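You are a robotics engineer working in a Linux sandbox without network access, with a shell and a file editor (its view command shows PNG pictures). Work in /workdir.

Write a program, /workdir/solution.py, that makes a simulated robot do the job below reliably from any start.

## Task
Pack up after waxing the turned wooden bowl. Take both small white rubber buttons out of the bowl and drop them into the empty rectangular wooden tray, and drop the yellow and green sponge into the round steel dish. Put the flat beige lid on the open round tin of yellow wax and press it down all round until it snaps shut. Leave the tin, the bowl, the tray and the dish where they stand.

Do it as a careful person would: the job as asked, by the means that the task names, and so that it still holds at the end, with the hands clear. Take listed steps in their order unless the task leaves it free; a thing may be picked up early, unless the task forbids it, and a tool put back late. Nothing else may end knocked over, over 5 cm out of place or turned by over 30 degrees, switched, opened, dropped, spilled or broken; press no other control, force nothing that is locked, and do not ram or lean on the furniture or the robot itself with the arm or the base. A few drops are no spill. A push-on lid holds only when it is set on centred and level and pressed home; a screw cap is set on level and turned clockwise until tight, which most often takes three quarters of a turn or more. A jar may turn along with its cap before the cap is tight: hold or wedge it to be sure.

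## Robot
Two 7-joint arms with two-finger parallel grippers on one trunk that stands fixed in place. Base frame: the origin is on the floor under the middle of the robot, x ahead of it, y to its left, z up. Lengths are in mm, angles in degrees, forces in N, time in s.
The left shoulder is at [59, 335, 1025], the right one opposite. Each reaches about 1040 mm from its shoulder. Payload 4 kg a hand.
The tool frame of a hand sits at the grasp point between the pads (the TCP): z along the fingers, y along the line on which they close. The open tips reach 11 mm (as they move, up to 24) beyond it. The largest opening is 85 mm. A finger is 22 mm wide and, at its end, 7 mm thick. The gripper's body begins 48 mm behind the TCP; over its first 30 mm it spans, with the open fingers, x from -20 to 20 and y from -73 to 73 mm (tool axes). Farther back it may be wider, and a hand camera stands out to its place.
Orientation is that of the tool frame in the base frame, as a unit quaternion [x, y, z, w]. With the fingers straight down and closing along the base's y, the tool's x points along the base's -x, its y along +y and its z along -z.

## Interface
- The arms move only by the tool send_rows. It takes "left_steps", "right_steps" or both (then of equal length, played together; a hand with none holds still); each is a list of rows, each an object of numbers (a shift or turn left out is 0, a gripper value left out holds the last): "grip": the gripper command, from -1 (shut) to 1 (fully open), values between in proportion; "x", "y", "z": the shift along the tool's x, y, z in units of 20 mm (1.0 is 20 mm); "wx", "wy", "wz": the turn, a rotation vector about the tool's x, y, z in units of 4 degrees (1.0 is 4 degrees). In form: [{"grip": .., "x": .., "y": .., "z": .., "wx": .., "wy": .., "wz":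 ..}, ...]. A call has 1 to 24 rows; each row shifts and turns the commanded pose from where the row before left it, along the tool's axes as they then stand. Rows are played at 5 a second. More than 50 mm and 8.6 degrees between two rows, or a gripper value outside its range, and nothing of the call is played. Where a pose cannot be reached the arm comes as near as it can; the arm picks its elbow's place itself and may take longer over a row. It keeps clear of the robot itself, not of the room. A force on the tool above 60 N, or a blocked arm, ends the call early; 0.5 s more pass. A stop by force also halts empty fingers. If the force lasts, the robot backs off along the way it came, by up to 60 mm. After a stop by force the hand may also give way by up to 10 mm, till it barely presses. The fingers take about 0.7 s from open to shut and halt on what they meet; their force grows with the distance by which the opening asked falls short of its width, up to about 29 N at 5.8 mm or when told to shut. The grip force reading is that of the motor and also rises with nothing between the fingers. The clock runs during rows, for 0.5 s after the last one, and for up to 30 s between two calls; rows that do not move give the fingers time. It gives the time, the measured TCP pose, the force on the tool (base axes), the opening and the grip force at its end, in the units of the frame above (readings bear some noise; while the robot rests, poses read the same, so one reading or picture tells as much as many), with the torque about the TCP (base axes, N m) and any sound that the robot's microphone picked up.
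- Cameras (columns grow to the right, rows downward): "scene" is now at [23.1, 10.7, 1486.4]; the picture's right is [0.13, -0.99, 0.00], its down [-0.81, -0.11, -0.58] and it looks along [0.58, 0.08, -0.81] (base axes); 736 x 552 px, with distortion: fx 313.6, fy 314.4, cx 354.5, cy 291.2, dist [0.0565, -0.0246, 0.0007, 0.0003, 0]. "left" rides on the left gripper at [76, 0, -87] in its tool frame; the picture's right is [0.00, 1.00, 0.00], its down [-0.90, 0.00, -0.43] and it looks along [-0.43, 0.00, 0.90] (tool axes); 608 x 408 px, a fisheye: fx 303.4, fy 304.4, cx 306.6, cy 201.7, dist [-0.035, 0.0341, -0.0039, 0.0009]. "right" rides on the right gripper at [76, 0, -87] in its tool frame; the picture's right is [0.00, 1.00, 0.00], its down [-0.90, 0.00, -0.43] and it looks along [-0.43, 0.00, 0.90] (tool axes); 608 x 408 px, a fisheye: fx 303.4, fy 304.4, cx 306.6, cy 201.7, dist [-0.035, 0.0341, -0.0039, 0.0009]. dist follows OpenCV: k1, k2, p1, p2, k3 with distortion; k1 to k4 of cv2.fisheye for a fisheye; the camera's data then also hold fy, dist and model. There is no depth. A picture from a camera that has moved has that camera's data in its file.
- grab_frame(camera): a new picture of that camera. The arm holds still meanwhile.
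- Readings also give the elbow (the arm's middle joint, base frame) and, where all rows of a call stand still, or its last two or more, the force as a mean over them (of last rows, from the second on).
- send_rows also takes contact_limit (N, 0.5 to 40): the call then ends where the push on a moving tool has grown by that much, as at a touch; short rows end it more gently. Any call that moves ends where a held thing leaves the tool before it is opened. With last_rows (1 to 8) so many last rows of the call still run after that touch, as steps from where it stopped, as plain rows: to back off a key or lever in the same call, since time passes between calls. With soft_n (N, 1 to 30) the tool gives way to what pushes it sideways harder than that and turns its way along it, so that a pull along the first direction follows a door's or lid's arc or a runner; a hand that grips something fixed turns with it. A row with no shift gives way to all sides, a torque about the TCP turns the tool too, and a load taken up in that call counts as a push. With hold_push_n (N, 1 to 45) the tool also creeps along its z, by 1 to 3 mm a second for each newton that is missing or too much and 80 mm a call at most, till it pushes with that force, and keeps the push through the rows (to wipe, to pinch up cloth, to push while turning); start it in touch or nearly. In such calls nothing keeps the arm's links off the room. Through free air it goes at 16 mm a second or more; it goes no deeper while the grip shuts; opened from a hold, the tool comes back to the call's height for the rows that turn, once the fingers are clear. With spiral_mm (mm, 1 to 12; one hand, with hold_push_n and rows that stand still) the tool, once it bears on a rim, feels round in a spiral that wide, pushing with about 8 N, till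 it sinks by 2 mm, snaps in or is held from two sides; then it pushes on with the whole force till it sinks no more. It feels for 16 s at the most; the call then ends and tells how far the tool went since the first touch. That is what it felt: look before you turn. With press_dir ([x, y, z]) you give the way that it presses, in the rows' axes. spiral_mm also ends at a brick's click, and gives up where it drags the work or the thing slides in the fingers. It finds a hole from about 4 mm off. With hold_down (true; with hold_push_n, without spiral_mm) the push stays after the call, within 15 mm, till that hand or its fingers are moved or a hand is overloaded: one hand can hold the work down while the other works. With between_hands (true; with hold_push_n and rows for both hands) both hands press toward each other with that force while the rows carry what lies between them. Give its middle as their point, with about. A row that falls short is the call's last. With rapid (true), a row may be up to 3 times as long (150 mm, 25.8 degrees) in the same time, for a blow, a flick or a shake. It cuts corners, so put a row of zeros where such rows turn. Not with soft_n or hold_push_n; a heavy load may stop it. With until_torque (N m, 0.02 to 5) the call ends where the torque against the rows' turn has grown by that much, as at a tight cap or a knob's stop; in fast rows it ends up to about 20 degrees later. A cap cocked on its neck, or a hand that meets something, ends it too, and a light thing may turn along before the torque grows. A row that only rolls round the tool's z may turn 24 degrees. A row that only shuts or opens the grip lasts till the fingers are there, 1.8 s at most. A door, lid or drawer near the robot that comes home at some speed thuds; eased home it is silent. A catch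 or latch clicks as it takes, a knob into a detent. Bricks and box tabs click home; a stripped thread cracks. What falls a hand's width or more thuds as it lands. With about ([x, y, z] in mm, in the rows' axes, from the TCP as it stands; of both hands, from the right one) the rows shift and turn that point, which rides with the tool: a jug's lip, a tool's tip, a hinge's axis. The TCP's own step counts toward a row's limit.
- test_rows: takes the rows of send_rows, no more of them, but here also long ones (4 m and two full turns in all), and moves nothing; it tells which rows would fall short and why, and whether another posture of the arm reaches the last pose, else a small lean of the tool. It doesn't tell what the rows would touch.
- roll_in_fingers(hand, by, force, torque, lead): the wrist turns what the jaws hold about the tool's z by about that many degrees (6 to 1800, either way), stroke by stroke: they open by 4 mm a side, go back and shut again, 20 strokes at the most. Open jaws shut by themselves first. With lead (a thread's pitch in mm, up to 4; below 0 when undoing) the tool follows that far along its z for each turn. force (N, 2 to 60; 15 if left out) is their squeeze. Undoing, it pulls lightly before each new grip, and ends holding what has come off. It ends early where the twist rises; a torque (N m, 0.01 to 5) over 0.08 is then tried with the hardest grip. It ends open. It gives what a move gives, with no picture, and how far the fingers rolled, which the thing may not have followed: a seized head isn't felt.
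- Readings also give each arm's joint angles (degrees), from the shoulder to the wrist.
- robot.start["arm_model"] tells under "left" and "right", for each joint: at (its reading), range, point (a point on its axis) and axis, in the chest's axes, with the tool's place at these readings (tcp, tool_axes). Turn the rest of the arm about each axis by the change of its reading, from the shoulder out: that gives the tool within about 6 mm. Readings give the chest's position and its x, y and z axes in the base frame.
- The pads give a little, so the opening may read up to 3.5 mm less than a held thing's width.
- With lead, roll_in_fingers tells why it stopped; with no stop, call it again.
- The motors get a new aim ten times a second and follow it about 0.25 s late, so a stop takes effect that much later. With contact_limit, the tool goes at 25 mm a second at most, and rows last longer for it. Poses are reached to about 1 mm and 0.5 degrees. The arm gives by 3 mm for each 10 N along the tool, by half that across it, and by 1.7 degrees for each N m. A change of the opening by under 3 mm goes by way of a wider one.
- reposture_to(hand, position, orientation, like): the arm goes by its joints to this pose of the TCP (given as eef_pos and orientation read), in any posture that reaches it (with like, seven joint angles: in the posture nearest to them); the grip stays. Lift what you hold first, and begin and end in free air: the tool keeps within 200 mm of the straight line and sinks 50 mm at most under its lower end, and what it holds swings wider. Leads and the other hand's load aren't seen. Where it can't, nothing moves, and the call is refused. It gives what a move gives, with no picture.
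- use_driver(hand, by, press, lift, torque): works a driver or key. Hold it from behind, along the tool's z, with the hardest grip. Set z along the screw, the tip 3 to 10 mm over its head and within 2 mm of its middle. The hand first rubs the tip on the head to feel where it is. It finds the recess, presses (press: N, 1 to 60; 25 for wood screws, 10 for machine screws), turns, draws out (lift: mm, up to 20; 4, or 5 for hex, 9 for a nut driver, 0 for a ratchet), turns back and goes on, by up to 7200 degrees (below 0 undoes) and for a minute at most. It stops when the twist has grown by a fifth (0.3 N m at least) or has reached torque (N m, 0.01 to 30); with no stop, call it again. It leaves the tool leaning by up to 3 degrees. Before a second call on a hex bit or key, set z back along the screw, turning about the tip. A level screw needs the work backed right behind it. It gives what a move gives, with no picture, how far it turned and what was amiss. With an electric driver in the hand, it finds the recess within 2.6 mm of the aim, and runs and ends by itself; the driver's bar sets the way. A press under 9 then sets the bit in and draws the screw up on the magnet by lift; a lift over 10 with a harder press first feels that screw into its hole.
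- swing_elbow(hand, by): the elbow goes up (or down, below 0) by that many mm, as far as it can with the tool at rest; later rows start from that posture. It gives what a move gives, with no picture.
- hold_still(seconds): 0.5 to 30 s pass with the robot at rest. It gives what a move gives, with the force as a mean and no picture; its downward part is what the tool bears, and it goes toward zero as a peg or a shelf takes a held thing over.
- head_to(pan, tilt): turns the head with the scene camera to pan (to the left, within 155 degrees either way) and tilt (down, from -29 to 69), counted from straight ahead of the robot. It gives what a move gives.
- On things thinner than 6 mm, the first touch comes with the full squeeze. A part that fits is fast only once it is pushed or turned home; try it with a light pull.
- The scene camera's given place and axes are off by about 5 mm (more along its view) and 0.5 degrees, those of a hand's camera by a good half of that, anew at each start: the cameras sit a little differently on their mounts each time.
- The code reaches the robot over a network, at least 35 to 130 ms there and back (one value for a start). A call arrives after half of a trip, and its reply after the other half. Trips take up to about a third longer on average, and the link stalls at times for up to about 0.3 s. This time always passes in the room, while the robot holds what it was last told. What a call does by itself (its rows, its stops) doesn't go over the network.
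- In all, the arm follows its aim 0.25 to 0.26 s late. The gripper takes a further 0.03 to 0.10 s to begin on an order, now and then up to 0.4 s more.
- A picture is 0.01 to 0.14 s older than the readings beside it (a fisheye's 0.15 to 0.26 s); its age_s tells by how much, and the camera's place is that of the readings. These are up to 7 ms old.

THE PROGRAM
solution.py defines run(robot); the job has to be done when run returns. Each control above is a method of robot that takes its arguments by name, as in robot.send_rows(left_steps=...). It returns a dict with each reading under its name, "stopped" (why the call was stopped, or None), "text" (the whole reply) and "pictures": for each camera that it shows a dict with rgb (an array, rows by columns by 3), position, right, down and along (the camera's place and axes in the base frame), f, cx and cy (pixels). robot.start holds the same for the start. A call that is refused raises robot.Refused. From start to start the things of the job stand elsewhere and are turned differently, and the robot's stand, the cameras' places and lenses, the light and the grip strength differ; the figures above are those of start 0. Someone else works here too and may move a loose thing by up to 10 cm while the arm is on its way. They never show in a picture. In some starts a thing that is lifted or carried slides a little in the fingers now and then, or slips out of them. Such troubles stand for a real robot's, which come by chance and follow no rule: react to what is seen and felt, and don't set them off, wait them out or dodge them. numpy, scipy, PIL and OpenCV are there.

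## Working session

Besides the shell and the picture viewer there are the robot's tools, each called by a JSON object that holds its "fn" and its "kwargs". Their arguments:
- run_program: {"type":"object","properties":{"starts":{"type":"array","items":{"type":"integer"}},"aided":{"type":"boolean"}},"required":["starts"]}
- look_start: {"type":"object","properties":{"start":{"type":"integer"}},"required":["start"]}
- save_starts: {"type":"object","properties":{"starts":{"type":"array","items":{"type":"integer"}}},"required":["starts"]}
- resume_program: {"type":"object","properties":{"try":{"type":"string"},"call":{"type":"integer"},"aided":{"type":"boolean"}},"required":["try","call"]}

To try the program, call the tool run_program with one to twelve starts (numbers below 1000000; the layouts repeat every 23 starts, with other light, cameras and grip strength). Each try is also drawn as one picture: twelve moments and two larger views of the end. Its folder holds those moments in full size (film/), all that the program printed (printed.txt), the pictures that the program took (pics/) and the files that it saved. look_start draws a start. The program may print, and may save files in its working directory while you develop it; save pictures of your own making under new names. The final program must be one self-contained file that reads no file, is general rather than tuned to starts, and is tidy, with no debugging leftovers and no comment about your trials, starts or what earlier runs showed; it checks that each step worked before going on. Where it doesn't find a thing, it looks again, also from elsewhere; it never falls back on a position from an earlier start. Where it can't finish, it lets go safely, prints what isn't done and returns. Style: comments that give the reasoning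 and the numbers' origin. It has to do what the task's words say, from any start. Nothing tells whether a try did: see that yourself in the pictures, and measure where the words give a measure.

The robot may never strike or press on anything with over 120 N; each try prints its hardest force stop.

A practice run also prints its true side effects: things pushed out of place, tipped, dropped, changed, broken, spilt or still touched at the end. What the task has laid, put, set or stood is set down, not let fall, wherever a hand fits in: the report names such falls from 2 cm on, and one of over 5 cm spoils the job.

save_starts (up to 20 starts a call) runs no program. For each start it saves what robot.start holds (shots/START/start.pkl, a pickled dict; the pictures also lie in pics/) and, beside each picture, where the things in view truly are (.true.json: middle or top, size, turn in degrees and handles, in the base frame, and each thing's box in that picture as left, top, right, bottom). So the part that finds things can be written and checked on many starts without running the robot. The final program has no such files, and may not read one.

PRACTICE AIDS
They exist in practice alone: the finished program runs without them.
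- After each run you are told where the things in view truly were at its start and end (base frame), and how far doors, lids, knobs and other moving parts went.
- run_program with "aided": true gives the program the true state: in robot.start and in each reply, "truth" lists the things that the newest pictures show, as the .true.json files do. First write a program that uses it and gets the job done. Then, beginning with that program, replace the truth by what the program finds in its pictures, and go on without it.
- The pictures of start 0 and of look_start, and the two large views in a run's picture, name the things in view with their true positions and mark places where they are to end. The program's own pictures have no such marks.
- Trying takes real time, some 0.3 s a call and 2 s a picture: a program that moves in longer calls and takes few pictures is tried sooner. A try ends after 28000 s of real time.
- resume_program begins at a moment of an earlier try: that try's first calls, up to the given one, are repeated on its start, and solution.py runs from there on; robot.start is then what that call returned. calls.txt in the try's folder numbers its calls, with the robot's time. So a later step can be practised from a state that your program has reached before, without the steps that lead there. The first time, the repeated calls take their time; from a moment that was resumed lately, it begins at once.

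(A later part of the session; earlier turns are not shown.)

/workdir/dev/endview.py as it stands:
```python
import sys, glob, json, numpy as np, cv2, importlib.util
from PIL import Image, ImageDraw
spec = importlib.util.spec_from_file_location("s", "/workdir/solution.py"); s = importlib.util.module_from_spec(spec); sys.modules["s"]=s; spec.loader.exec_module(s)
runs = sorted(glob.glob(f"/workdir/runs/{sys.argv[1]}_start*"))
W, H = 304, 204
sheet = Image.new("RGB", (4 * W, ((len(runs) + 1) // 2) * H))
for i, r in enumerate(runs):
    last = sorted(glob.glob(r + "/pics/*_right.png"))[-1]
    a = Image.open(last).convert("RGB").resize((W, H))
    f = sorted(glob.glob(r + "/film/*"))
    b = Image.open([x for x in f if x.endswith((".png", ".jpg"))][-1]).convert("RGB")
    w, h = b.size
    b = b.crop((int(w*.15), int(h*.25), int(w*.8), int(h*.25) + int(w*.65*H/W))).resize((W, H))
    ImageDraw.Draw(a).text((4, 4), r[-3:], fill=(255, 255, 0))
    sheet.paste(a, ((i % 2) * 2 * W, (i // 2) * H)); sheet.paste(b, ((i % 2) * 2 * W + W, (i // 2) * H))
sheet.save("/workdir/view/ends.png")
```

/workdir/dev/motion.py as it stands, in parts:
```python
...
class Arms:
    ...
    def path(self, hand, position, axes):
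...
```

{"fn": "run_program", "kwargs": {"starts": [212,213,214,215,216,218,219,220,221,222,223]}}

```text
start 212: the program ran to its end; ended at 354 s after 248 calls; force stops 0; side effects: none; picture: runs/065_start212/film.png
truly, at the start (base frame, mm): tin of beeswax polish middle [628.0, -96.0, 927.0], turned -147.0 degrees; rubber gripping button middle [728.0, 180.0, 874.0], turned -90.0 degrees; button tray middle [692.0, 447.0, 863.0], turned -1.0 degrees; rubber gripping button middle [772.0, 180.0, 874.0], turned -90.0 degrees; waxing sponge middle [750.0, 132.0, 870.0]; steel parts dish middle [830.0, -120.0, 873.0], turned -90.0 degrees; cherry bowl blank middle [630.0, -100.0, 882.0], turned -90.0 degrees; wax tin lid middle [580.0, -290.0, 855.0], turned -90.0 degrees
truly, at the end (base frame, mm): tin of beeswax polish middle [629.0, -94.0, 927.0], turned -146.0 degrees; rubber gripping button middle [661.0, 446.0, 872.0], turned -6.0 degrees; button tray middle [692.0, 447.0, 863.0], turned -1.0 degrees; rubber gripping button middle [719.0, 448.0, 872.0], turned 26.0 degrees; waxing sponge middle [831.0, -120.0, 867.0]; steel parts dish middle [830.0, -120.0, 873.0], turned -90.0 degrees; drilled plywood strip middle [600.0, -550.0, 858.0], turned -90.0 degrees
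truly, parts that move: tool drawer slides from 0 (shut) to 330 (open) mm: 0 at the start, 0 to 0 on the way, 0 at the end; third plywood jaw slides from 0 (shut) to 18 (open) mm: 0 at the start, 0 to 0 on the way, 0 at the end; fourth plywood jaw slides from 0 (shut) to 18 (open) mm: -0 at the start, -0 to -0 on the way, -0 at the end; press ram slides from 0 (shut) to 29 (open) mm: 0 at the start, 0 to 0 on the way, 0 at the end; fixings drawer slides from 0 (shut) to 330 (open) mm: 0 at the start, 0 to 0 on the way, 0 at the end; drill stop button slides from 0 (shut) to 3 (open) mm: -0 at the start, -0 to -0 on the way, -0 at the end; drill spindle turns from 0 (shut) to 360 (open) degrees: 0 at the start, 0 to 0 on the way, 0 at the end; drill table slides from 0 (shut) to 32 (open) mm: 0 at the start, 0 to 0 on the way, 0 at the end

start 213: the program ran to its end; ended at 356 s after 254 calls; force stops 0; side effects: none; picture: runs/065_start213/film.png
truly, at the start (base frame, mm): tin of beeswax polish middle [650.0, -146.0, 927.0], turned -10.0 degrees; rubber gripping button middle [728.0, 130.0, 874.0], turned -90.0 degrees; button tray middle [691.0, 347.0, 863.0], turned 21.0 degrees; rubber gripping button middle [772.0, 130.0, 874.0], turned -90.0 degrees; waxing sponge middle [750.0, 82.0, 870.0]; steel parts dish middle [818.0, -197.0, 873.0], turned 83.0 degrees; turned cherry bowl middle [750.0, 100.0, 882.0], turned -90.0 degrees; drilled plywood strip middle [600.0, -600.0, 858.0], turned -90.0 degrees; cherry bowl blank middle [630.0, -150.0, 882.0], turned -90.0 degrees
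truly, at the end (base frame, mm): tin of beeswax polish middle [647.0, -147.0, 927.0], turned -10.0 degrees; rubber gripping button middle [662.0, 338.0, 872.0], turned -23.0 degrees; button tray middle [692.0, 347.0, 863.0], turned 21.0 degrees; rubber gripping button middle [717.0, 358.0, 872.0], turned -2.0 degrees; waxing sponge middle [816.0, -197.0, 867.0]; steel parts dish middle [818.0, -197.0, 873.0], turned 83.0 degrees; drilled plywood strip middle [600.0, -600.0, 858.0], turned -90.0 degrees
truly, parts that move: tool drawer slides from 0 (shut) to 330 (open) mm: 0 at the start, 0 to 0 on the way, 0 at the end; third plywood jaw slides from 0 (shut) to 18 (open) mm: 0 at the start, 0 to 0 on the way, 0 at the end; fourth plywood jaw slides from 0 (shut) to 18 (open) mm: -0 at the start, -0 to -0 on the way, -0 at the end; press ram slides from 0 (shut) to 29 (open) mm: 0 at the start, 0 to 0 on the way, 0 at the end; fixings drawer slides from 0 (shut) to 330 (open) mm: 0 at the start, 0 to 0 on the way, 0 at the end; drill stop button slides from 0 (shut) to 3 (open) mm: -0 at the start, -0 to -0 on the way, -0 at the end; drill spindle turns from 0 (shut) to 360 (open) degrees: 0 at the start, 0 to 0 on the way, 0 at the end; second plywood jaw slides from 0 (shut) to 18 (open) mm: 0 at the start, 0 to 0 on the way, 0 at the end

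start 214: the program ran to its end; ended at 345 s after 241 calls; force stops 0; side effects: none; picture: runs/065_start214/film.png
truly, at the start (base frame, mm): tin of beeswax polish middle [601.0, -139.0, 927.0], turned 73.0 degrees; rubber gripping button middle [678.0, 130.0, 874.0], turned -90.0 degrees; button tray middle [559.0, 512.0, 863.0], turned 49.0 degrees; rubber gripping button middle [722.0, 130.0, 874.0], turned -90.0 degrees; waxing sponge middle [700.0, 82.0, 870.0]; steel parts dish middle [780.0, -170.0, 873.0], turned -90.0 degrees; turned cherry bowl middle [700.0, 100.0, 882.0], turned -90.0 degrees; drilled plywood strip middle [550.0, -600.0, 858.0], turned -90.0 degrees; cherry bowl blank middle [580.0, -150.0, 882.0], turned -90.0 degrees; wax tin lid middle [530.0, -340.0, 855.0], turned -90.0 degrees
truly, at the end (base frame, mm): tin of beeswax polish middle [603.0, -137.0, 927.0], turned 72.0 degrees; rubber gripping button middle [538.0, 491.0, 872.0], turned 16.0 degrees; button tray middle [559.0, 512.0, 863.0], turned 49.0 degrees; rubber gripping button middle [581.0, 537.0, 872.0], turned -132.0 degrees; waxing sponge middle [779.0, -170.0, 867.0]; steel parts dish middle [780.0, -170.0, 873.0], turned -90.0 degrees; drilled plywood strip middle [550.0, -600.0, 858.0], turned -90.0 degrees
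truly, parts that move: tool drawer slides from 0 (shut) to 330 (open) mm: 0 at the start, 0 to 0 on the way, 0 at the end; third plywood jaw slides from 0 (shut) to 18 (open) mm: 0 at the start, 0 to 0 on the way, 0 at the end; fourth plywood jaw slides from 0 (shut) to 18 (open) mm: -0 at the start, -0 to -0 on the way, -0 at the end; press ram slides from 0 (shut) to 29 (open) mm: 0 at the start, 0 to 0 on the way, 0 at the end; fixings drawer slides from 0 (shut) to 330 (open) mm: 0 at the start, 0 to 0 on the way, 0 at the end; drill stop button slides from 0 (shut) to 3 (open) mm: -0 at the start, -0 to -0 on the way, -0 at the end; drill spindle turns from 0 (shut) to 360 (open) degrees: 0 at the start, 0 to 0 on the way, 0 at the end; drill start button slides from 0 (shut) to 3 (open) mm: -0 at the start, -0 to -0 on the way, -0 at the end

start 215: the program ran to its end; ended at 361 s after 264 calls; force stops 0; side effects: none; picture: runs/065_start215/film.png
truly, at the start (base frame, mm): tin of beeswax polish middle [654.0, -157.0, 927.0], turned 162.0 degrees; rubber gripping button middle [728.0, 130.0, 874.0], turned -90.0 degrees; button tray middle [559.0, 380.0, 863.0], turned 70.0 degrees; rubber gripping button middle [772.0, 130.0, 874.0], turned -90.0 degrees; waxing sponge middle [750.0, 82.0, 870.0]; steel parts dish middle [812.0, -211.0, 873.0], turned -95.0 degrees; wax tin lid middle [580.0, -340.0, 855.0], turned -90.0 degrees; cherry bowl blank middle [630.0, -150.0, 882.0], turned -90.0 degrees
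truly, at the end (base frame, mm): tin of beeswax polish middle [657.0, -159.0, 927.0], turned 162.0 degrees; rubber gripping button middle [548.0, 350.0, 872.0], turned -14.0 degrees; button tray middle [559.0, 380.0, 863.0], turned 70.0 degrees; rubber gripping button middle [570.0, 404.0, 872.0], turned 4.0 degrees; waxing sponge middle [811.0, -211.0, 867.0]; steel parts dish middle [812.0, -211.0, 873.0], turned -95.0 degrees; drilled plywood strip middle [600.0, -600.0, 858.0], turned -90.0 degrees
truly, parts that move: tool drawer slides from 0 (shut) to 330 (open) mm: 0 at the start, 0 to 0 on the way, 0 at the end; third plywood jaw slides from 0 (shut) to 18 (open) mm: 0 at the start, 0 to 0 on the way, 0 at the end; fourth plywood jaw slides from 0 (shut) to 18 (open) mm: -0 at the start, -0 to -0 on the way, -0 at the end; press ram slides from 0 (shut) to 29 (open) mm: 0 at the start, 0 to 0 on the way, 0 at the end; fixings drawer slides from 0 (shut) to 330 (open) mm: 0 at the start, 0 to 0 on the way, 0 at the end; second plywood jaw slides from 0 (shut) to 18 (open) mm: 0 at the start, 0 to 0 on the way, 0 at the end; first plywood jaw slides from 0 (shut) to 18 (open) mm: 0 at the start, 0 to 0 on the way, 0 at the end; slotted anvil plate turns from 0 (shut) to 270 (open) degrees: 0 at the start, 0 to 0 on the way, 0 at the end

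start 216: the program ran to its end; ended at 356 s after 256 calls; force stops 0; side effects: none; picture: runs/065_start216/film.png
truly, at the start (base frame, mm): tin of beeswax polish middle [596.0, -142.0, 927.0], turned 62.0 degrees; rubber gripping button middle [678.0, 130.0, 874.0], turned -90.0 degrees; button tray middle [607.0, 406.0, 863.0], turned 96.0 degrees; rubber gripping button middle [722.0, 130.0, 874.0], turned -90.0 degrees; waxing sponge middle [700.0, 82.0, 870.0]; steel parts dish middle [765.0, -149.0, 873.0], turned 165.0 degrees; cherry bowl blank middle [580.0, -150.0, 882.0], turned -90.0 degrees; wax tin lid middle [530.0, -340.0, 855.0], turned -90.0 degrees; turned cherry bowl middle [700.0, 100.0, 882.0], turned -90.0 degrees
truly, at the end (base frame, mm): tin of beeswax polish middle [596.0, -140.0, 927.0], turned 62.0 degrees; rubber gripping button middle [611.0, 381.0, 872.0], turned -17.0 degrees; button tray middle [607.0, 406.0, 863.0], turned 96.0 degrees; rubber gripping button middle [603.0, 441.0, 872.0], turned -141.0 degrees; waxing sponge middle [762.0, -153.0, 867.0]; steel parts dish middle [765.0, -149.0, 873.0], turned 165.0 degrees; drilled plywood strip middle [550.0, -600.0, 858.0], turned -90.0 degrees
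truly, parts that move: tool drawer slides from 0 (shut) to 330 (open) mm: 0 at the start, 0 to 0 on the way, 0 at the end; third plywood jaw slides from 0 (shut) to 18 (open) mm: 0 at the start, 0 to 0 on the way, 0 at the end; fourth plywood jaw slides from 0 (shut) to 18 (open) mm: -0 at the start, -0 to -0 on the way, -0 at the end; press ram slides from 0 (shut) to 29 (open) mm: 0 at the start, 0 to 0 on the way, 0 at the end; fixings drawer slides from 0 (shut) to 330 (open) mm: 0 at the start, 0 to 0 on the way, 0 at the end; drill stop button slides from 0 (shut) to 3 (open) mm: -0 at the start, -0 to -0 on the way, -0 at the end; drill spindle turns from 0 (shut) to 360 (open) degrees: 0 at the start, 0 to 0 on the way, 0 at the end; drill table slides from 0 (shut) to 32 (open) mm: 0 at the start, 0 to 0 on the way, 0 at the end

start 218: the program ran to its end; ended at 364 s after 261 calls; force stops 0; side effects: none; picture: runs/065_start218/film.png
truly, at the start (base frame, mm): tin of beeswax polish middle [611.0, -138.0, 927.0], turned 85.0 degrees; rubber gripping button middle [728.0, 130.0, 874.0], turned -90.0 degrees; button tray middle [596.0, 416.0, 863.0], turned 106.0 degrees; rubber gripping button middle [772.0, 130.0, 874.0], turned -90.0 degrees; waxing sponge middle [750.0, 82.0, 870.0]; steel parts dish middle [812.0, -180.0, 873.0], turned 84.0 degrees; cherry bowl blank middle [630.0, -150.0, 882.0], turned -90.0 degrees; wax tin lid middle [580.0, -340.0, 855.0], turned -90.0 degrees
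truly, at the end (base frame, mm): tin of beeswax polish middle [615.0, -138.0, 927.0], turned 85.0 degrees; rubber gripping button middle [602.0, 390.0, 872.0], turned -8.0 degrees; button tray middle [596.0, 416.0, 863.0], turned 106.0 degrees; rubber gripping button middle [587.0, 450.0, 872.0], turned 8.0 degrees; waxing sponge middle [810.0, -179.0, 867.0]; steel parts dish middle [812.0, -180.0, 873.0], turned 84.0 degrees; drilled plywood strip middle [600.0, -600.0, 858.0], turned -90.0 degrees
truly, parts that move: tool drawer slides from 0 (shut) to 330 (open) mm: 0 at the start, 0 to 0 on the way, 0 at the end; third plywood jaw slides from 0 (shut) to 18 (open) mm: 0 at the start, 0 to 0 on the way, 0 at the end; fourth plywood jaw slides from 0 (shut) to 18 (open) mm: -0 at the start, -0 to -0 on the way, -0 at the end; fixings drawer slides from 0 (shut) to 330 (open) mm: 0 at the start, 0 to 0 on the way, 0 at the end; drill stop button slides from 0 (shut) to 3 (open) mm: -0 at the start, -0 to -0 on the way, -0 at the end; drill spindle turns from 0 (shut) to 360 (open) degrees: 0 at the start, 0 to 0 on the way, 0 at the end; second plywood jaw slides from 0 (shut) to 18 (open) mm: 0 at the start, 0 to 0 on the way, 0 at the end; first plywood jaw slides from 0 (shut) to 18 (open) mm: 0 at the start, 0 to 0 on the way, 0 at the end

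start 219: the program ran to its end; ended at 355 s after 253 calls; force stops 0; side effects: none; picture: runs/065_start219/film.png
truly, at the start (base frame, mm): tin of beeswax polish middle [634.0, -201.0, 927.0], turned -138.0 degrees; rubber gripping button middle [728.0, 80.0, 874.0], turned -90.0 degrees; button tray middle [616.0, 362.0, 863.0], turned -82.0 degrees; rubber gripping button middle [772.0, 80.0, 874.0], turned -90.0 degrees; waxing sponge middle [750.0, 32.0, 870.0]; steel parts dish middle [836.0, -154.0, 873.0], turned -1.0 degrees; cherry bowl blank middle [630.0, -200.0, 882.0], turned -90.0 degrees; wax tin lid middle [580.0, -390.0, 855.0], turned -90.0 degrees
truly, at the end (base frame, mm): tin of beeswax polish middle [636.0, -205.0, 927.0], turned -137.0 degrees; rubber gripping button middle [620.0, 334.0, 872.0], turned -17.0 degrees; button tray middle [616.0, 362.0, 863.0], turned -82.0 degrees; rubber gripping button middle [614.0, 394.0, 872.0], turned -11.0 degrees; waxing sponge middle [835.0, -151.0, 867.0]; steel parts dish middle [836.0, -154.0, 873.0], turned -1.0 degrees; drilled plywood strip middle [600.0, -650.0, 858.0], turned -90.0 degrees
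truly, parts that move: tool drawer slides from 0 (shut) to 330 (open) mm: 0 at the start, 0 to 0 on the way, 0 at the end; third plywood jaw slides from 0 (shut) to 18 (open) mm: 0 at the start, 0 to 0 on the way, 0 at the end; fourth plywood jaw slides from 0 (shut) to 18 (open) mm: -0 at the start, -0 to -0 on the way, -0 at the end; press ram slides from 0 (shut) to 29 (open) mm: 0 at the start, 0 to 0 on the way, 0 at the end; fixings drawer slides from 0 (shut) to 330 (open) mm: 0 at the start, 0 to 0 on the way, 0 at the end; drill stop button slides from 0 (shut) to 3 (open) mm: -0 at the start, -0 to -0 on the way, -0 at the end; second plywood jaw slides from 0 (shut) to 18 (open) mm: 0 at the start, 0 to 0 on the way, 0 at the end; first plywood jaw slides from 0 (shut) to 18 (open) mm: 0 at the start, 0 to 0 on the way, 0 at the end

start 220: the program ran to its end; ended at 343 s after 242 calls; force stops 0; side effects: none; picture: runs/065_start220/film.png
truly, at the start (base frame, mm): tin of beeswax polish middle [555.0, -150.0, 927.0], turned -90.0 degrees; rubber gripping button middle [678.0, 130.0, 874.0], turned -90.0 degrees; button tray middle [627.0, 354.0, 863.0], turned -104.0 degrees; rubber gripping button middle [722.0, 130.0, 874.0], turned -90.0 degrees; waxing sponge middle [700.0, 82.0, 870.0]; steel parts dish middle [780.0, -170.0, 873.0], turned -90.0 degrees; cherry bowl blank middle [580.0, -150.0, 882.0], turned -90.0 degrees; wax tin lid middle [530.0, -340.0, 855.0], turned -90.0 degrees; turned cherry bowl middle [700.0, 100.0, 882.0], turned -90.0 degrees; tool drawer middle [629.0, 50.0, 719.0], slid to 0.0 (shut 0.0, open 330.0)
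truly, at the end (base frame, mm): tin of beeswax polish middle [556.0, -148.0, 927.0], turned -90.0 degrees; rubber gripping button middle [620.0, 322.0, 872.0], turned -12.0 degrees; button tray middle [628.0, 354.0, 863.0], turned -104.0 degrees; rubber gripping button middle [634.0, 382.0, 872.0], turned 19.0 degrees; waxing sponge middle [788.0, -167.0, 867.0]; steel parts dish middle [780.0, -170.0, 873.0], turned -90.0 degrees; drilled plywood strip middle [550.0, -600.0, 858.0], turned -90.0 degrees
truly, parts that move: tool drawer slides from 0 (shut) to 330 (open) mm: 0 at the start, 0 to 0 on the way, 0 at the end; third plywood jaw slides from 0 (shut) to 18 (open) mm: 0 at the start, 0 to 0 on the way, 0 at the end; fourth plywood jaw slides from 0 (shut) to 18 (open) mm: -0 at the start, -0 to -0 on the way, -0 at the end; fixings drawer slides from 0 (shut) to 330 (open) mm: 0 at the start, 0 to 0 on the way, 0 at the end; drill stop button slides from 0 (shut) to 3 (open) mm: -0 at the start, -0 to -0 on the way, -0 at the end; second plywood jaw slides from 0 (shut) to 18 (open) mm: 0 at the start, 0 to 0 on the way, 0 at the end; first plywood jaw slides from 0 (shut) to 18 (open) mm: 0 at the start, 0 to 0 on the way, 0 at the end; drill table slides from 0 (shut) to 32 (open) mm: 0 at the start, 0 to 0 on the way, 0 at the end

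start 221: the program ran to its end; ended at 361 s after 250 calls; force stops 0; side effects: none; picture: runs/065_start221/film.png
truly, at the start (base frame, mm): tin of beeswax polish middle [702.0, -111.0, 927.0], turned -176.0 degrees; rubber gripping button middle [778.0, 180.0, 874.0], turned -90.0 degrees; button tray middle [584.0, 462.0, 863.0], turned 78.0 degrees; rubber gripping button middle [822.0, 180.0, 874.0], turned -90.0 degrees; waxing sponge middle [800.0, 132.0, 870.0]; steel parts dish middle [887.0, -175.0, 873.0], turned -2.0 degrees; cherry bowl blank middle [680.0, -100.0, 882.0], turned -90.0 degrees; turned cherry bowl middle [800.0, 150.0, 882.0], turned -90.0 degrees
truly, at the end (base frame, mm): tin of beeswax polish middle [703.0, -114.0, 927.0], turned -176.0 degrees; rubber gripping button middle [580.0, 434.0, 872.0], turned -5.0 degrees; button tray middle [585.0, 462.0, 863.0], turned 78.0 degrees; rubber gripping button middle [607.0, 492.0, 864.0], turned 51.0 degrees; waxing sponge middle [883.0, -172.0, 867.0]; steel parts dish middle [887.0, -175.0, 873.0], turned -2.0 degrees; drilled plywood strip middle [650.0, -550.0, 858.0], turned -90.0 degrees
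truly, parts that move: tool drawer slides from 0 (shut) to 330 (open) mm: 0 at the start, 0 to 0 on the way, 0 at the end; third plywood jaw slides from 0 (shut) to 18 (open) mm: 0 at the start, 0 to 0 on the way, 0 at the end; fourth plywood jaw slides from 0 (shut) to 18 (open) mm: -0 at the start, -0 to -0 on the way, -0 at the end; press ram slides from 0 (shut) to 29 (open) mm: 0 at the start, 0 to 0 on the way, 0 at the end; fixings drawer slides from 0 (shut) to 330 (open) mm: 0 at the start, 0 to 0 on the way, 0 at the end; second plywood jaw slides from 0 (shut) to 18 (open) mm: 0 at the start, 0 to 0 on the way, 0 at the end; slotted anvil plate turns from 0 (shut) to 270 (open) degrees: 0 at the start, 0 to 0 on the way, 0 at the end; finishing drawer slides from 0 (shut) to 330 (open) mm: 0 at the start, 0 to 0 on the way, 0 at the end

start 222: the program ran to its end; ended at 344 s after 243 calls; force stops 0; side effects: none; picture: runs/065_start222/film.png
truly, at the start (base frame, mm): tin of beeswax polish middle [643.0, -189.0, 927.0], turned -22.0 degrees; rubber gripping button middle [728.0, 80.0, 874.0], turned -90.0 degrees; button tray middle [556.0, 371.0, 863.0], turned 45.0 degrees; rubber gripping button middle [772.0, 80.0, 874.0], turned -90.0 degrees; waxing sponge middle [750.0, 32.0, 870.0]; steel parts dish middle [823.0, -231.0, 873.0], turned 14.0 degrees; turned cherry bowl middle [750.0, 50.0, 882.0], turned -90.0 degrees; cherry bowl blank middle [630.0, -200.0, 882.0], turned -90.0 degrees; wax tin lid middle [580.0, -390.0, 855.0], turned -90.0 degrees
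truly, at the end (base frame, mm): tin of beeswax polish middle [644.0, -187.0, 927.0], turned -21.0 degrees; rubber gripping button middle [535.0, 348.0, 872.0], turned -16.0 degrees; button tray middle [556.0, 371.0, 863.0], turned 45.0 degrees; rubber gripping button middle [575.0, 393.0, 872.0], turned 9.0 degrees; waxing sponge middle [819.0, -228.0, 867.0]; steel parts dish middle [823.0, -231.0, 873.0], turned 14.0 degrees; drilled plywood strip middle [600.0, -650.0, 858.0], turned -90.0 degrees
truly, parts that move: tool drawer slides from 0 (shut) to 330 (open) mm: 0 at the start, 0 to 0 on the way, 0 at the end; third plywood jaw slides from 0 (shut) to 18 (open) mm: 0 at the start, 0 to 0 on the way, 0 at the end; fourth plywood jaw slides from 0 (shut) to 18 (open) mm: -0 at the start, -0 to -0 on the way, -0 at the end; press ram slides from 0 (shut) to 29 (open) mm: 0 at the start, 0 to 0 on the way, 0 at the end; fixings drawer slides from 0 (shut) to 330 (open) mm: 0 at the start, 0 to 0 on the way, 0 at the end; second plywood jaw slides from 0 (shut) to 18 (open) mm: 0 at the start, 0 to 0 on the way, 0 at the end; first plywood jaw slides from 0 (shut) to 18 (open) mm: 0 at the start, 0 to 0 on the way, 0 at the end; slotted anvil plate turns from 0 (shut) to 270 (open) degrees: 0 at the start, 0 to 0 on the way, 0 at the end

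start 223: the program ran to its end; ended at 367 s after 253 calls; force stops 0; side effects: none; picture: runs/065_start223/film.png
truly, at the start (base frame, mm): tin of beeswax polish middle [644.0, -158.0, 927.0], turned 164.0 degrees; rubber gripping button middle [728.0, 130.0, 874.0], turned -90.0 degrees; button tray middle [589.0, 441.0, 863.0], turned -93.0 degrees; rubber gripping button middle [772.0, 130.0, 874.0], turned -90.0 degrees; waxing sponge middle [750.0, 82.0, 870.0]; steel parts dish middle [819.0, -153.0, 873.0], turned 13.0 degrees; cherry bowl blank middle [630.0, -150.0, 882.0], turned -90.0 degrees; turned cherry bowl middle [750.0, 100.0, 882.0], turned -90.0 degrees; wax tin lid middle [580.0, -340.0, 855.0], turned -90.0 degrees; tool drawer middle [679.0, 50.0, 719.0], slid to 0.0 (shut 0.0, open 330.0)
truly, at the end (base frame, mm): tin of beeswax polish middle [647.0, -156.0, 927.0], turned 164.0 degrees; rubber gripping button middle [587.0, 409.0, 872.0], turned -15.0 degrees; button tray middle [589.0, 441.0, 863.0], turned -93.0 degrees; rubber gripping button middle [591.0, 474.0, 872.0], turned 10.0 degrees; waxing sponge middle [816.0, -151.0, 867.0]; steel parts dish middle [819.0, -153.0, 873.0], turned 13.0 degrees; drilled plywood strip middle [600.0, -600.0, 858.0], turned -90.0 degrees
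truly, parts that move: tool drawer slides from 0 (shut) to 330 (open) mm: 0 at the start, 0 to 0 on the way, 0 at the end; third plywood jaw slides from 0 (shut) to 18 (open) mm: 0 at the start, 0 to 0 on the way, 0 at the end; fourth plywood jaw slides from 0 (shut) to 18 (open) mm: -0 at the start, -0 to -0 on the way, -0 at the end; press ram slides from 0 (shut) to 29 (open) mm: 0 at the start, 0 to 0 on the way, 0 at the end; fixings drawer slides from 0 (shut) to 330 (open) mm: 0 at the start, 0 to 0 on the way, 0 at the end; drill stop button slides from 0 (shut) to 3 (open) mm: -0 at the start, -0 to -0 on the way, -0 at the end; second plywood jaw slides from 0 (shut) to 18 (open) mm: 0 at the start, 0 to 0 on the way, 0 at the end; first plywood jaw slides from 0 (shut) to 18 (open) mm: 0 at the start, 0 to 0 on the way, 0 at the end
```

```bash
cd /workdir && for d in runs/065_*; do echo "== $d: $(cat $d/printed.txt | wc -c) bytes printed"; cat $d/printed.txt; done; python3 dev/endview.py 065; ls runs/065_start212; head -5 runs/065_start212/calls.txt; grep -il -E "click|snap" runs/065_*/calls.txt
```

```text
== runs/065_start212: 0 bytes printed
== runs/065_start213: 0 bytes printed
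== runs/065_start214: 0 bytes printed
== runs/065_start215: 0 bytes printed
== runs/065_start216: 0 bytes printed
== runs/065_start218: 0 bytes printed
== runs/065_start219: 0 bytes printed
== runs/065_start220: 0 bytes printed
== runs/065_start221: 0 bytes printed
== runs/065_start222: 0 bytes printed
== runs/065_start223: 0 bytes printed
calls.txt
film
film.png
pics
printed.txt
solution.py
1 6.8 s reposture_to
2 13.6 s reposture_to
3 14.8 s head_to
4 15.9 s hold_still
5 16.0 s grab_frame
```

View /workdir/view/ends.png

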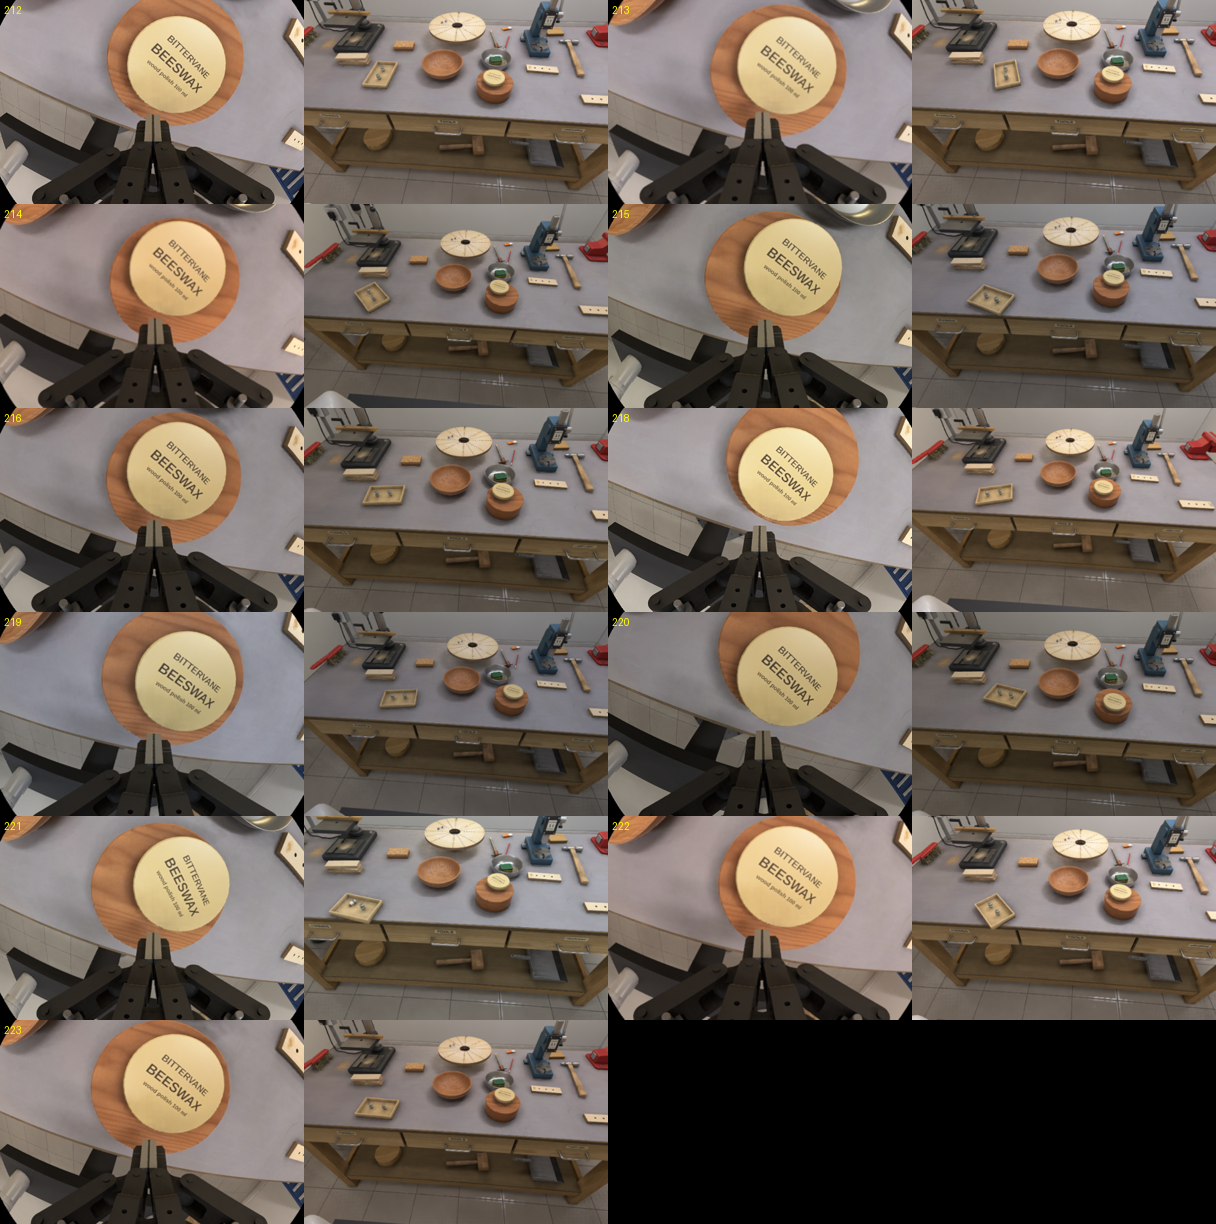

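```bash
cd /workdir && for d in runs/065_*; do echo -n "$d: "; awk '{print $4}' $d/calls.txt | sort | uniq -c | awk '{printf "%s=%s ", $2, $1}'; echo; done; echo; head -60 solution.py; grep -n -i -E "start [0-9]|trial|debug|open\(|imwrite|truth|pickle|np\.load" solution.py
```

```text
runs/065_start212: grab_frame=43 head_to=1 hold_still=43 reposture_to=8 send_rows=153 
runs/065_start213: grab_frame=43 head_to=1 hold_still=43 reposture_to=8 send_rows=159 
runs/065_start214: grab_frame=42 head_to=1 hold_still=42 reposture_to=8 send_rows=148 
runs/065_start215: grab_frame=46 head_to=1 hold_still=46 reposture_to=8 send_rows=163 
runs/065_start216: grab_frame=46 head_to=1 hold_still=46 reposture_to=8 send_rows=155 
runs/065_start218: grab_frame=45 head_to=1 hold_still=45 reposture_to=8 send_rows=162 
runs/065_start219: grab_frame=43 head_to=1 hold_still=43 reposture_to=8 send_rows=158 
runs/065_start220: grab_frame=43 head_to=1 hold_still=43 reposture_to=8 send_rows=146 swing_elbow=1 
runs/065_start221: grab_frame=43 head_to=1 hold_still=43 reposture_to=8 send_rows=155 
runs/065_start222: grab_frame=44 head_to=1 hold_still=44 reposture_to=8 send_rows=146 
runs/065_start223: grab_frame=43 head_to=1 hold_still=43 reposture_to=8 send_rows=158 

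"""Pack up after waxing the bowl: buttons to the tray, sponge to the dish, lid on the tin.

The head camera finds the things roughly; the hand cameras measure each one again just before it
is used, as things may be moved meanwhile. The lid is wider than a gripper opens, so it is carried
between both hands. Lengths are in mm, angles in degrees, forces in N, all in the base frame.
"""
import itertools
import re
from dataclasses import dataclass
from typing import Callable

import cv2
import numpy as np
from scipy import ndimage
from scipy.optimize import least_squares
from scipy.spatial.transform import Rotation

# ---- The robot (from its description and its arm model) ----
HANDS = ("left", "right")
SHOULDER = {"left": np.array([59.0, 335.0, 1025.0]), "right": np.array([59.0, -335.0, 1025.0])}
WRIST_TO_TCP = 310.0
WRIST_REACH = 716.0      # upper arm 421 + forearm 314, less what keeps the elbow bent by 25 degrees
CAMERA_AT = np.array([76.0, 0.0, -87.0])
CAMERA_PITCH = 25.5      # a hand camera looks this far inward of the tool's z
FINGER_HALF_WIDTH, FINGER_END = 11.0, 7.0
FULL_OPENING = 85.0

# ---- The bench and the things on it (measured sizes; heights are above the floor) ----
BENCH_Z = 850.0
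WORK_AREA = (400.0, 1020.0, -620.0, 760.0)   # x and y limits of what the two arms can reach
BOWL_RADIUS, BOWL_RIM_Z = 101.0, BENCH_Z + 63
BOWL_INSIDE = ([45, 60, 70, 77, 85, 93], BENCH_Z + np.array([7, 12, 18, 24, 39, 63]))   # radii, heights
DISH_RADIUS, DISH_RIM_Z = 75.0, BENCH_Z + 45
DISH_INSIDE = ([45, 57, 67, 71], BENCH_Z + np.array([4, 6, 35, 45]))
TRAY_SIZE, TRAY_WALL, TRAY_RIM_Z, TRAY_FLOOR_Z = (170.0, 110.0), 8.0, BENCH_Z + 26, BENCH_Z + 5
BLANK_RADIUS, BLANK_TOP_Z = 80.0, BENCH_Z + 65   # the wooden block under the tin
TIN_TOP_Z = BLANK_TOP_Z + 23
WAX_RADIUS, WAX_Z = 43.6, TIN_TOP_Z + 1
LID_RADIUS, LID_HEIGHT = 47.0, 10.0
LID_ON_Z = TIN_TOP_Z + 4     # the lid's top once its skirt has slipped over the tin's neck
BUTTON_WIDTH = 19.0
STANDING_BUTTON, LYING_BUTTON = (19.0, 19.0, 34.0), (34.0, 19.0, 19.0)      # length, width, height
SPONGE_SIZE = (54.0, 40.0, 26.0)
TRAVEL_Z = TIN_TOP_Z + 62   # a TCP this high clears everything in the work area, with its load
SWING_Z = TRAVEL_Z + 50     # a move by the joints may sink by 50 mm

UP = np.array([0.0, 0.0, 1.0])


class Trouble(Exception):
    """A step cannot be completed."""


# ================================ Geometry ================================

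def heading(degrees):
    """The level unit vector with this bearing."""
    angle = np.radians(degrees)
    return np.stack([np.cos(angle), np.sin(angle), np.zeros_like(angle)], -1)
```

View /workdir/runs/065_start221/film.png

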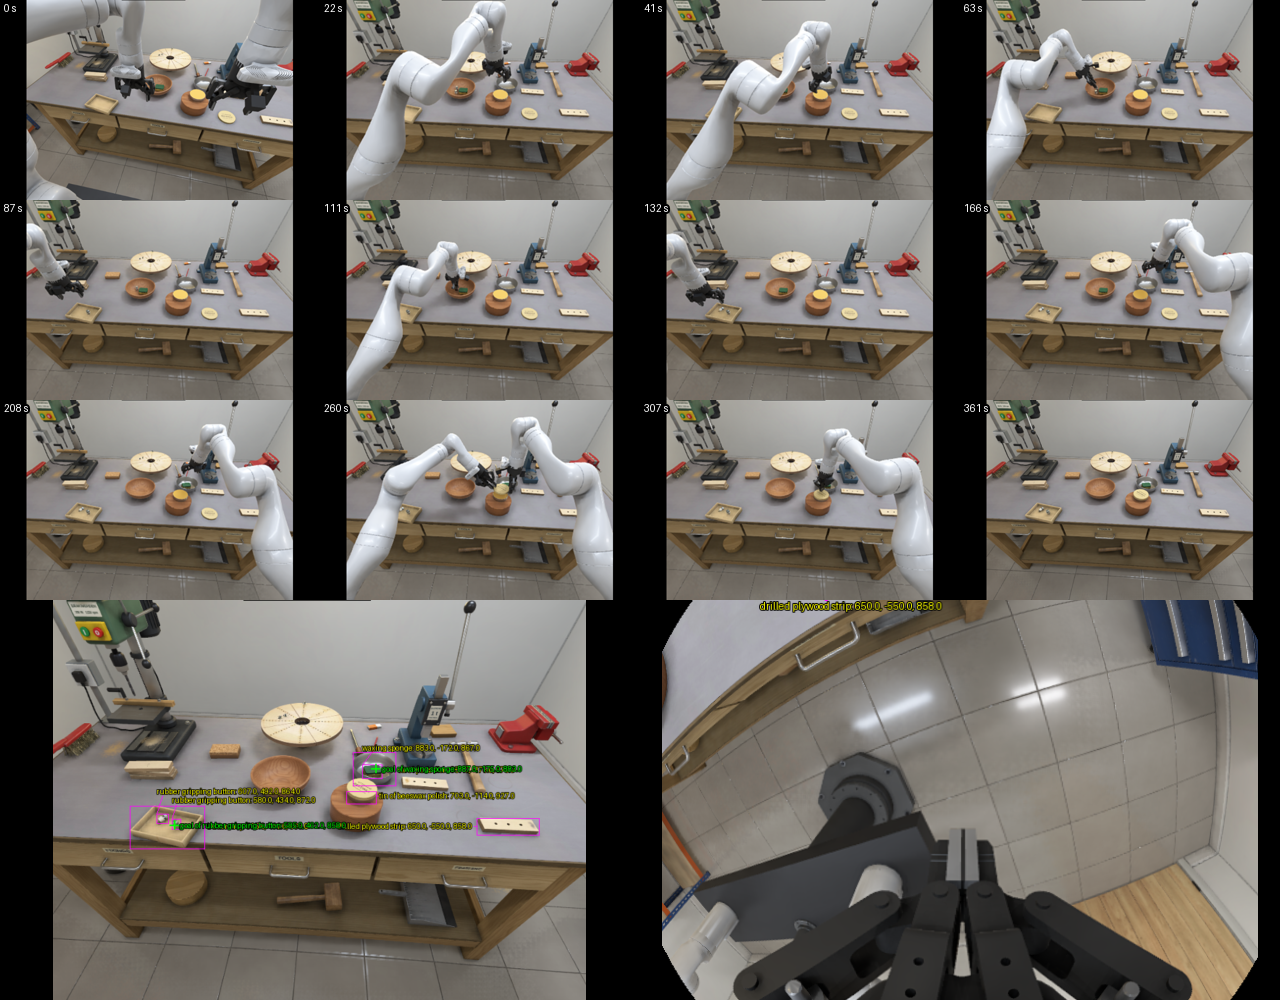

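```bash
cd /workdir && cat > /tmp/sheet.py <<'E'
import sys, glob, os
from PIL import Image, ImageDraw
def sheet(d, out, w=180, cols=8):
    fs = sorted(glob.glob(d + '/pics/*.png'))
    h = int(w*408/608)
    rows = (len(fs)+cols-1)//cols
    im = Image.new('RGB', (cols*w, rows*h))
    for i, f in enumerate(fs):
        t = Image.open(f).convert('RGB').resize((w, h))
        ImageDraw.Draw(t).text((2, 2), os.path.basename(f)[:-4], fill=(255, 255, 0))
        im.paste(t, ((i % cols)*w, (i//cols)*h))
    return im
for name, pair in (('a', (221, 215)), ('b', (216, 218))):
    ims = [sheet(f'runs/065_start{s}', None) for s in pair]
    im = Image.new('RGB', (ims[0].width, sum(i.height for i in ims)+10), 'white')
    im.paste(ims[0], (0, 0)); im.paste(ims[1], (0, ims[0].height+10))
    im.save(f'view/sheet065_{name}.png')
E
python3 /tmp/sheet.py
```

```text
(no output)
```

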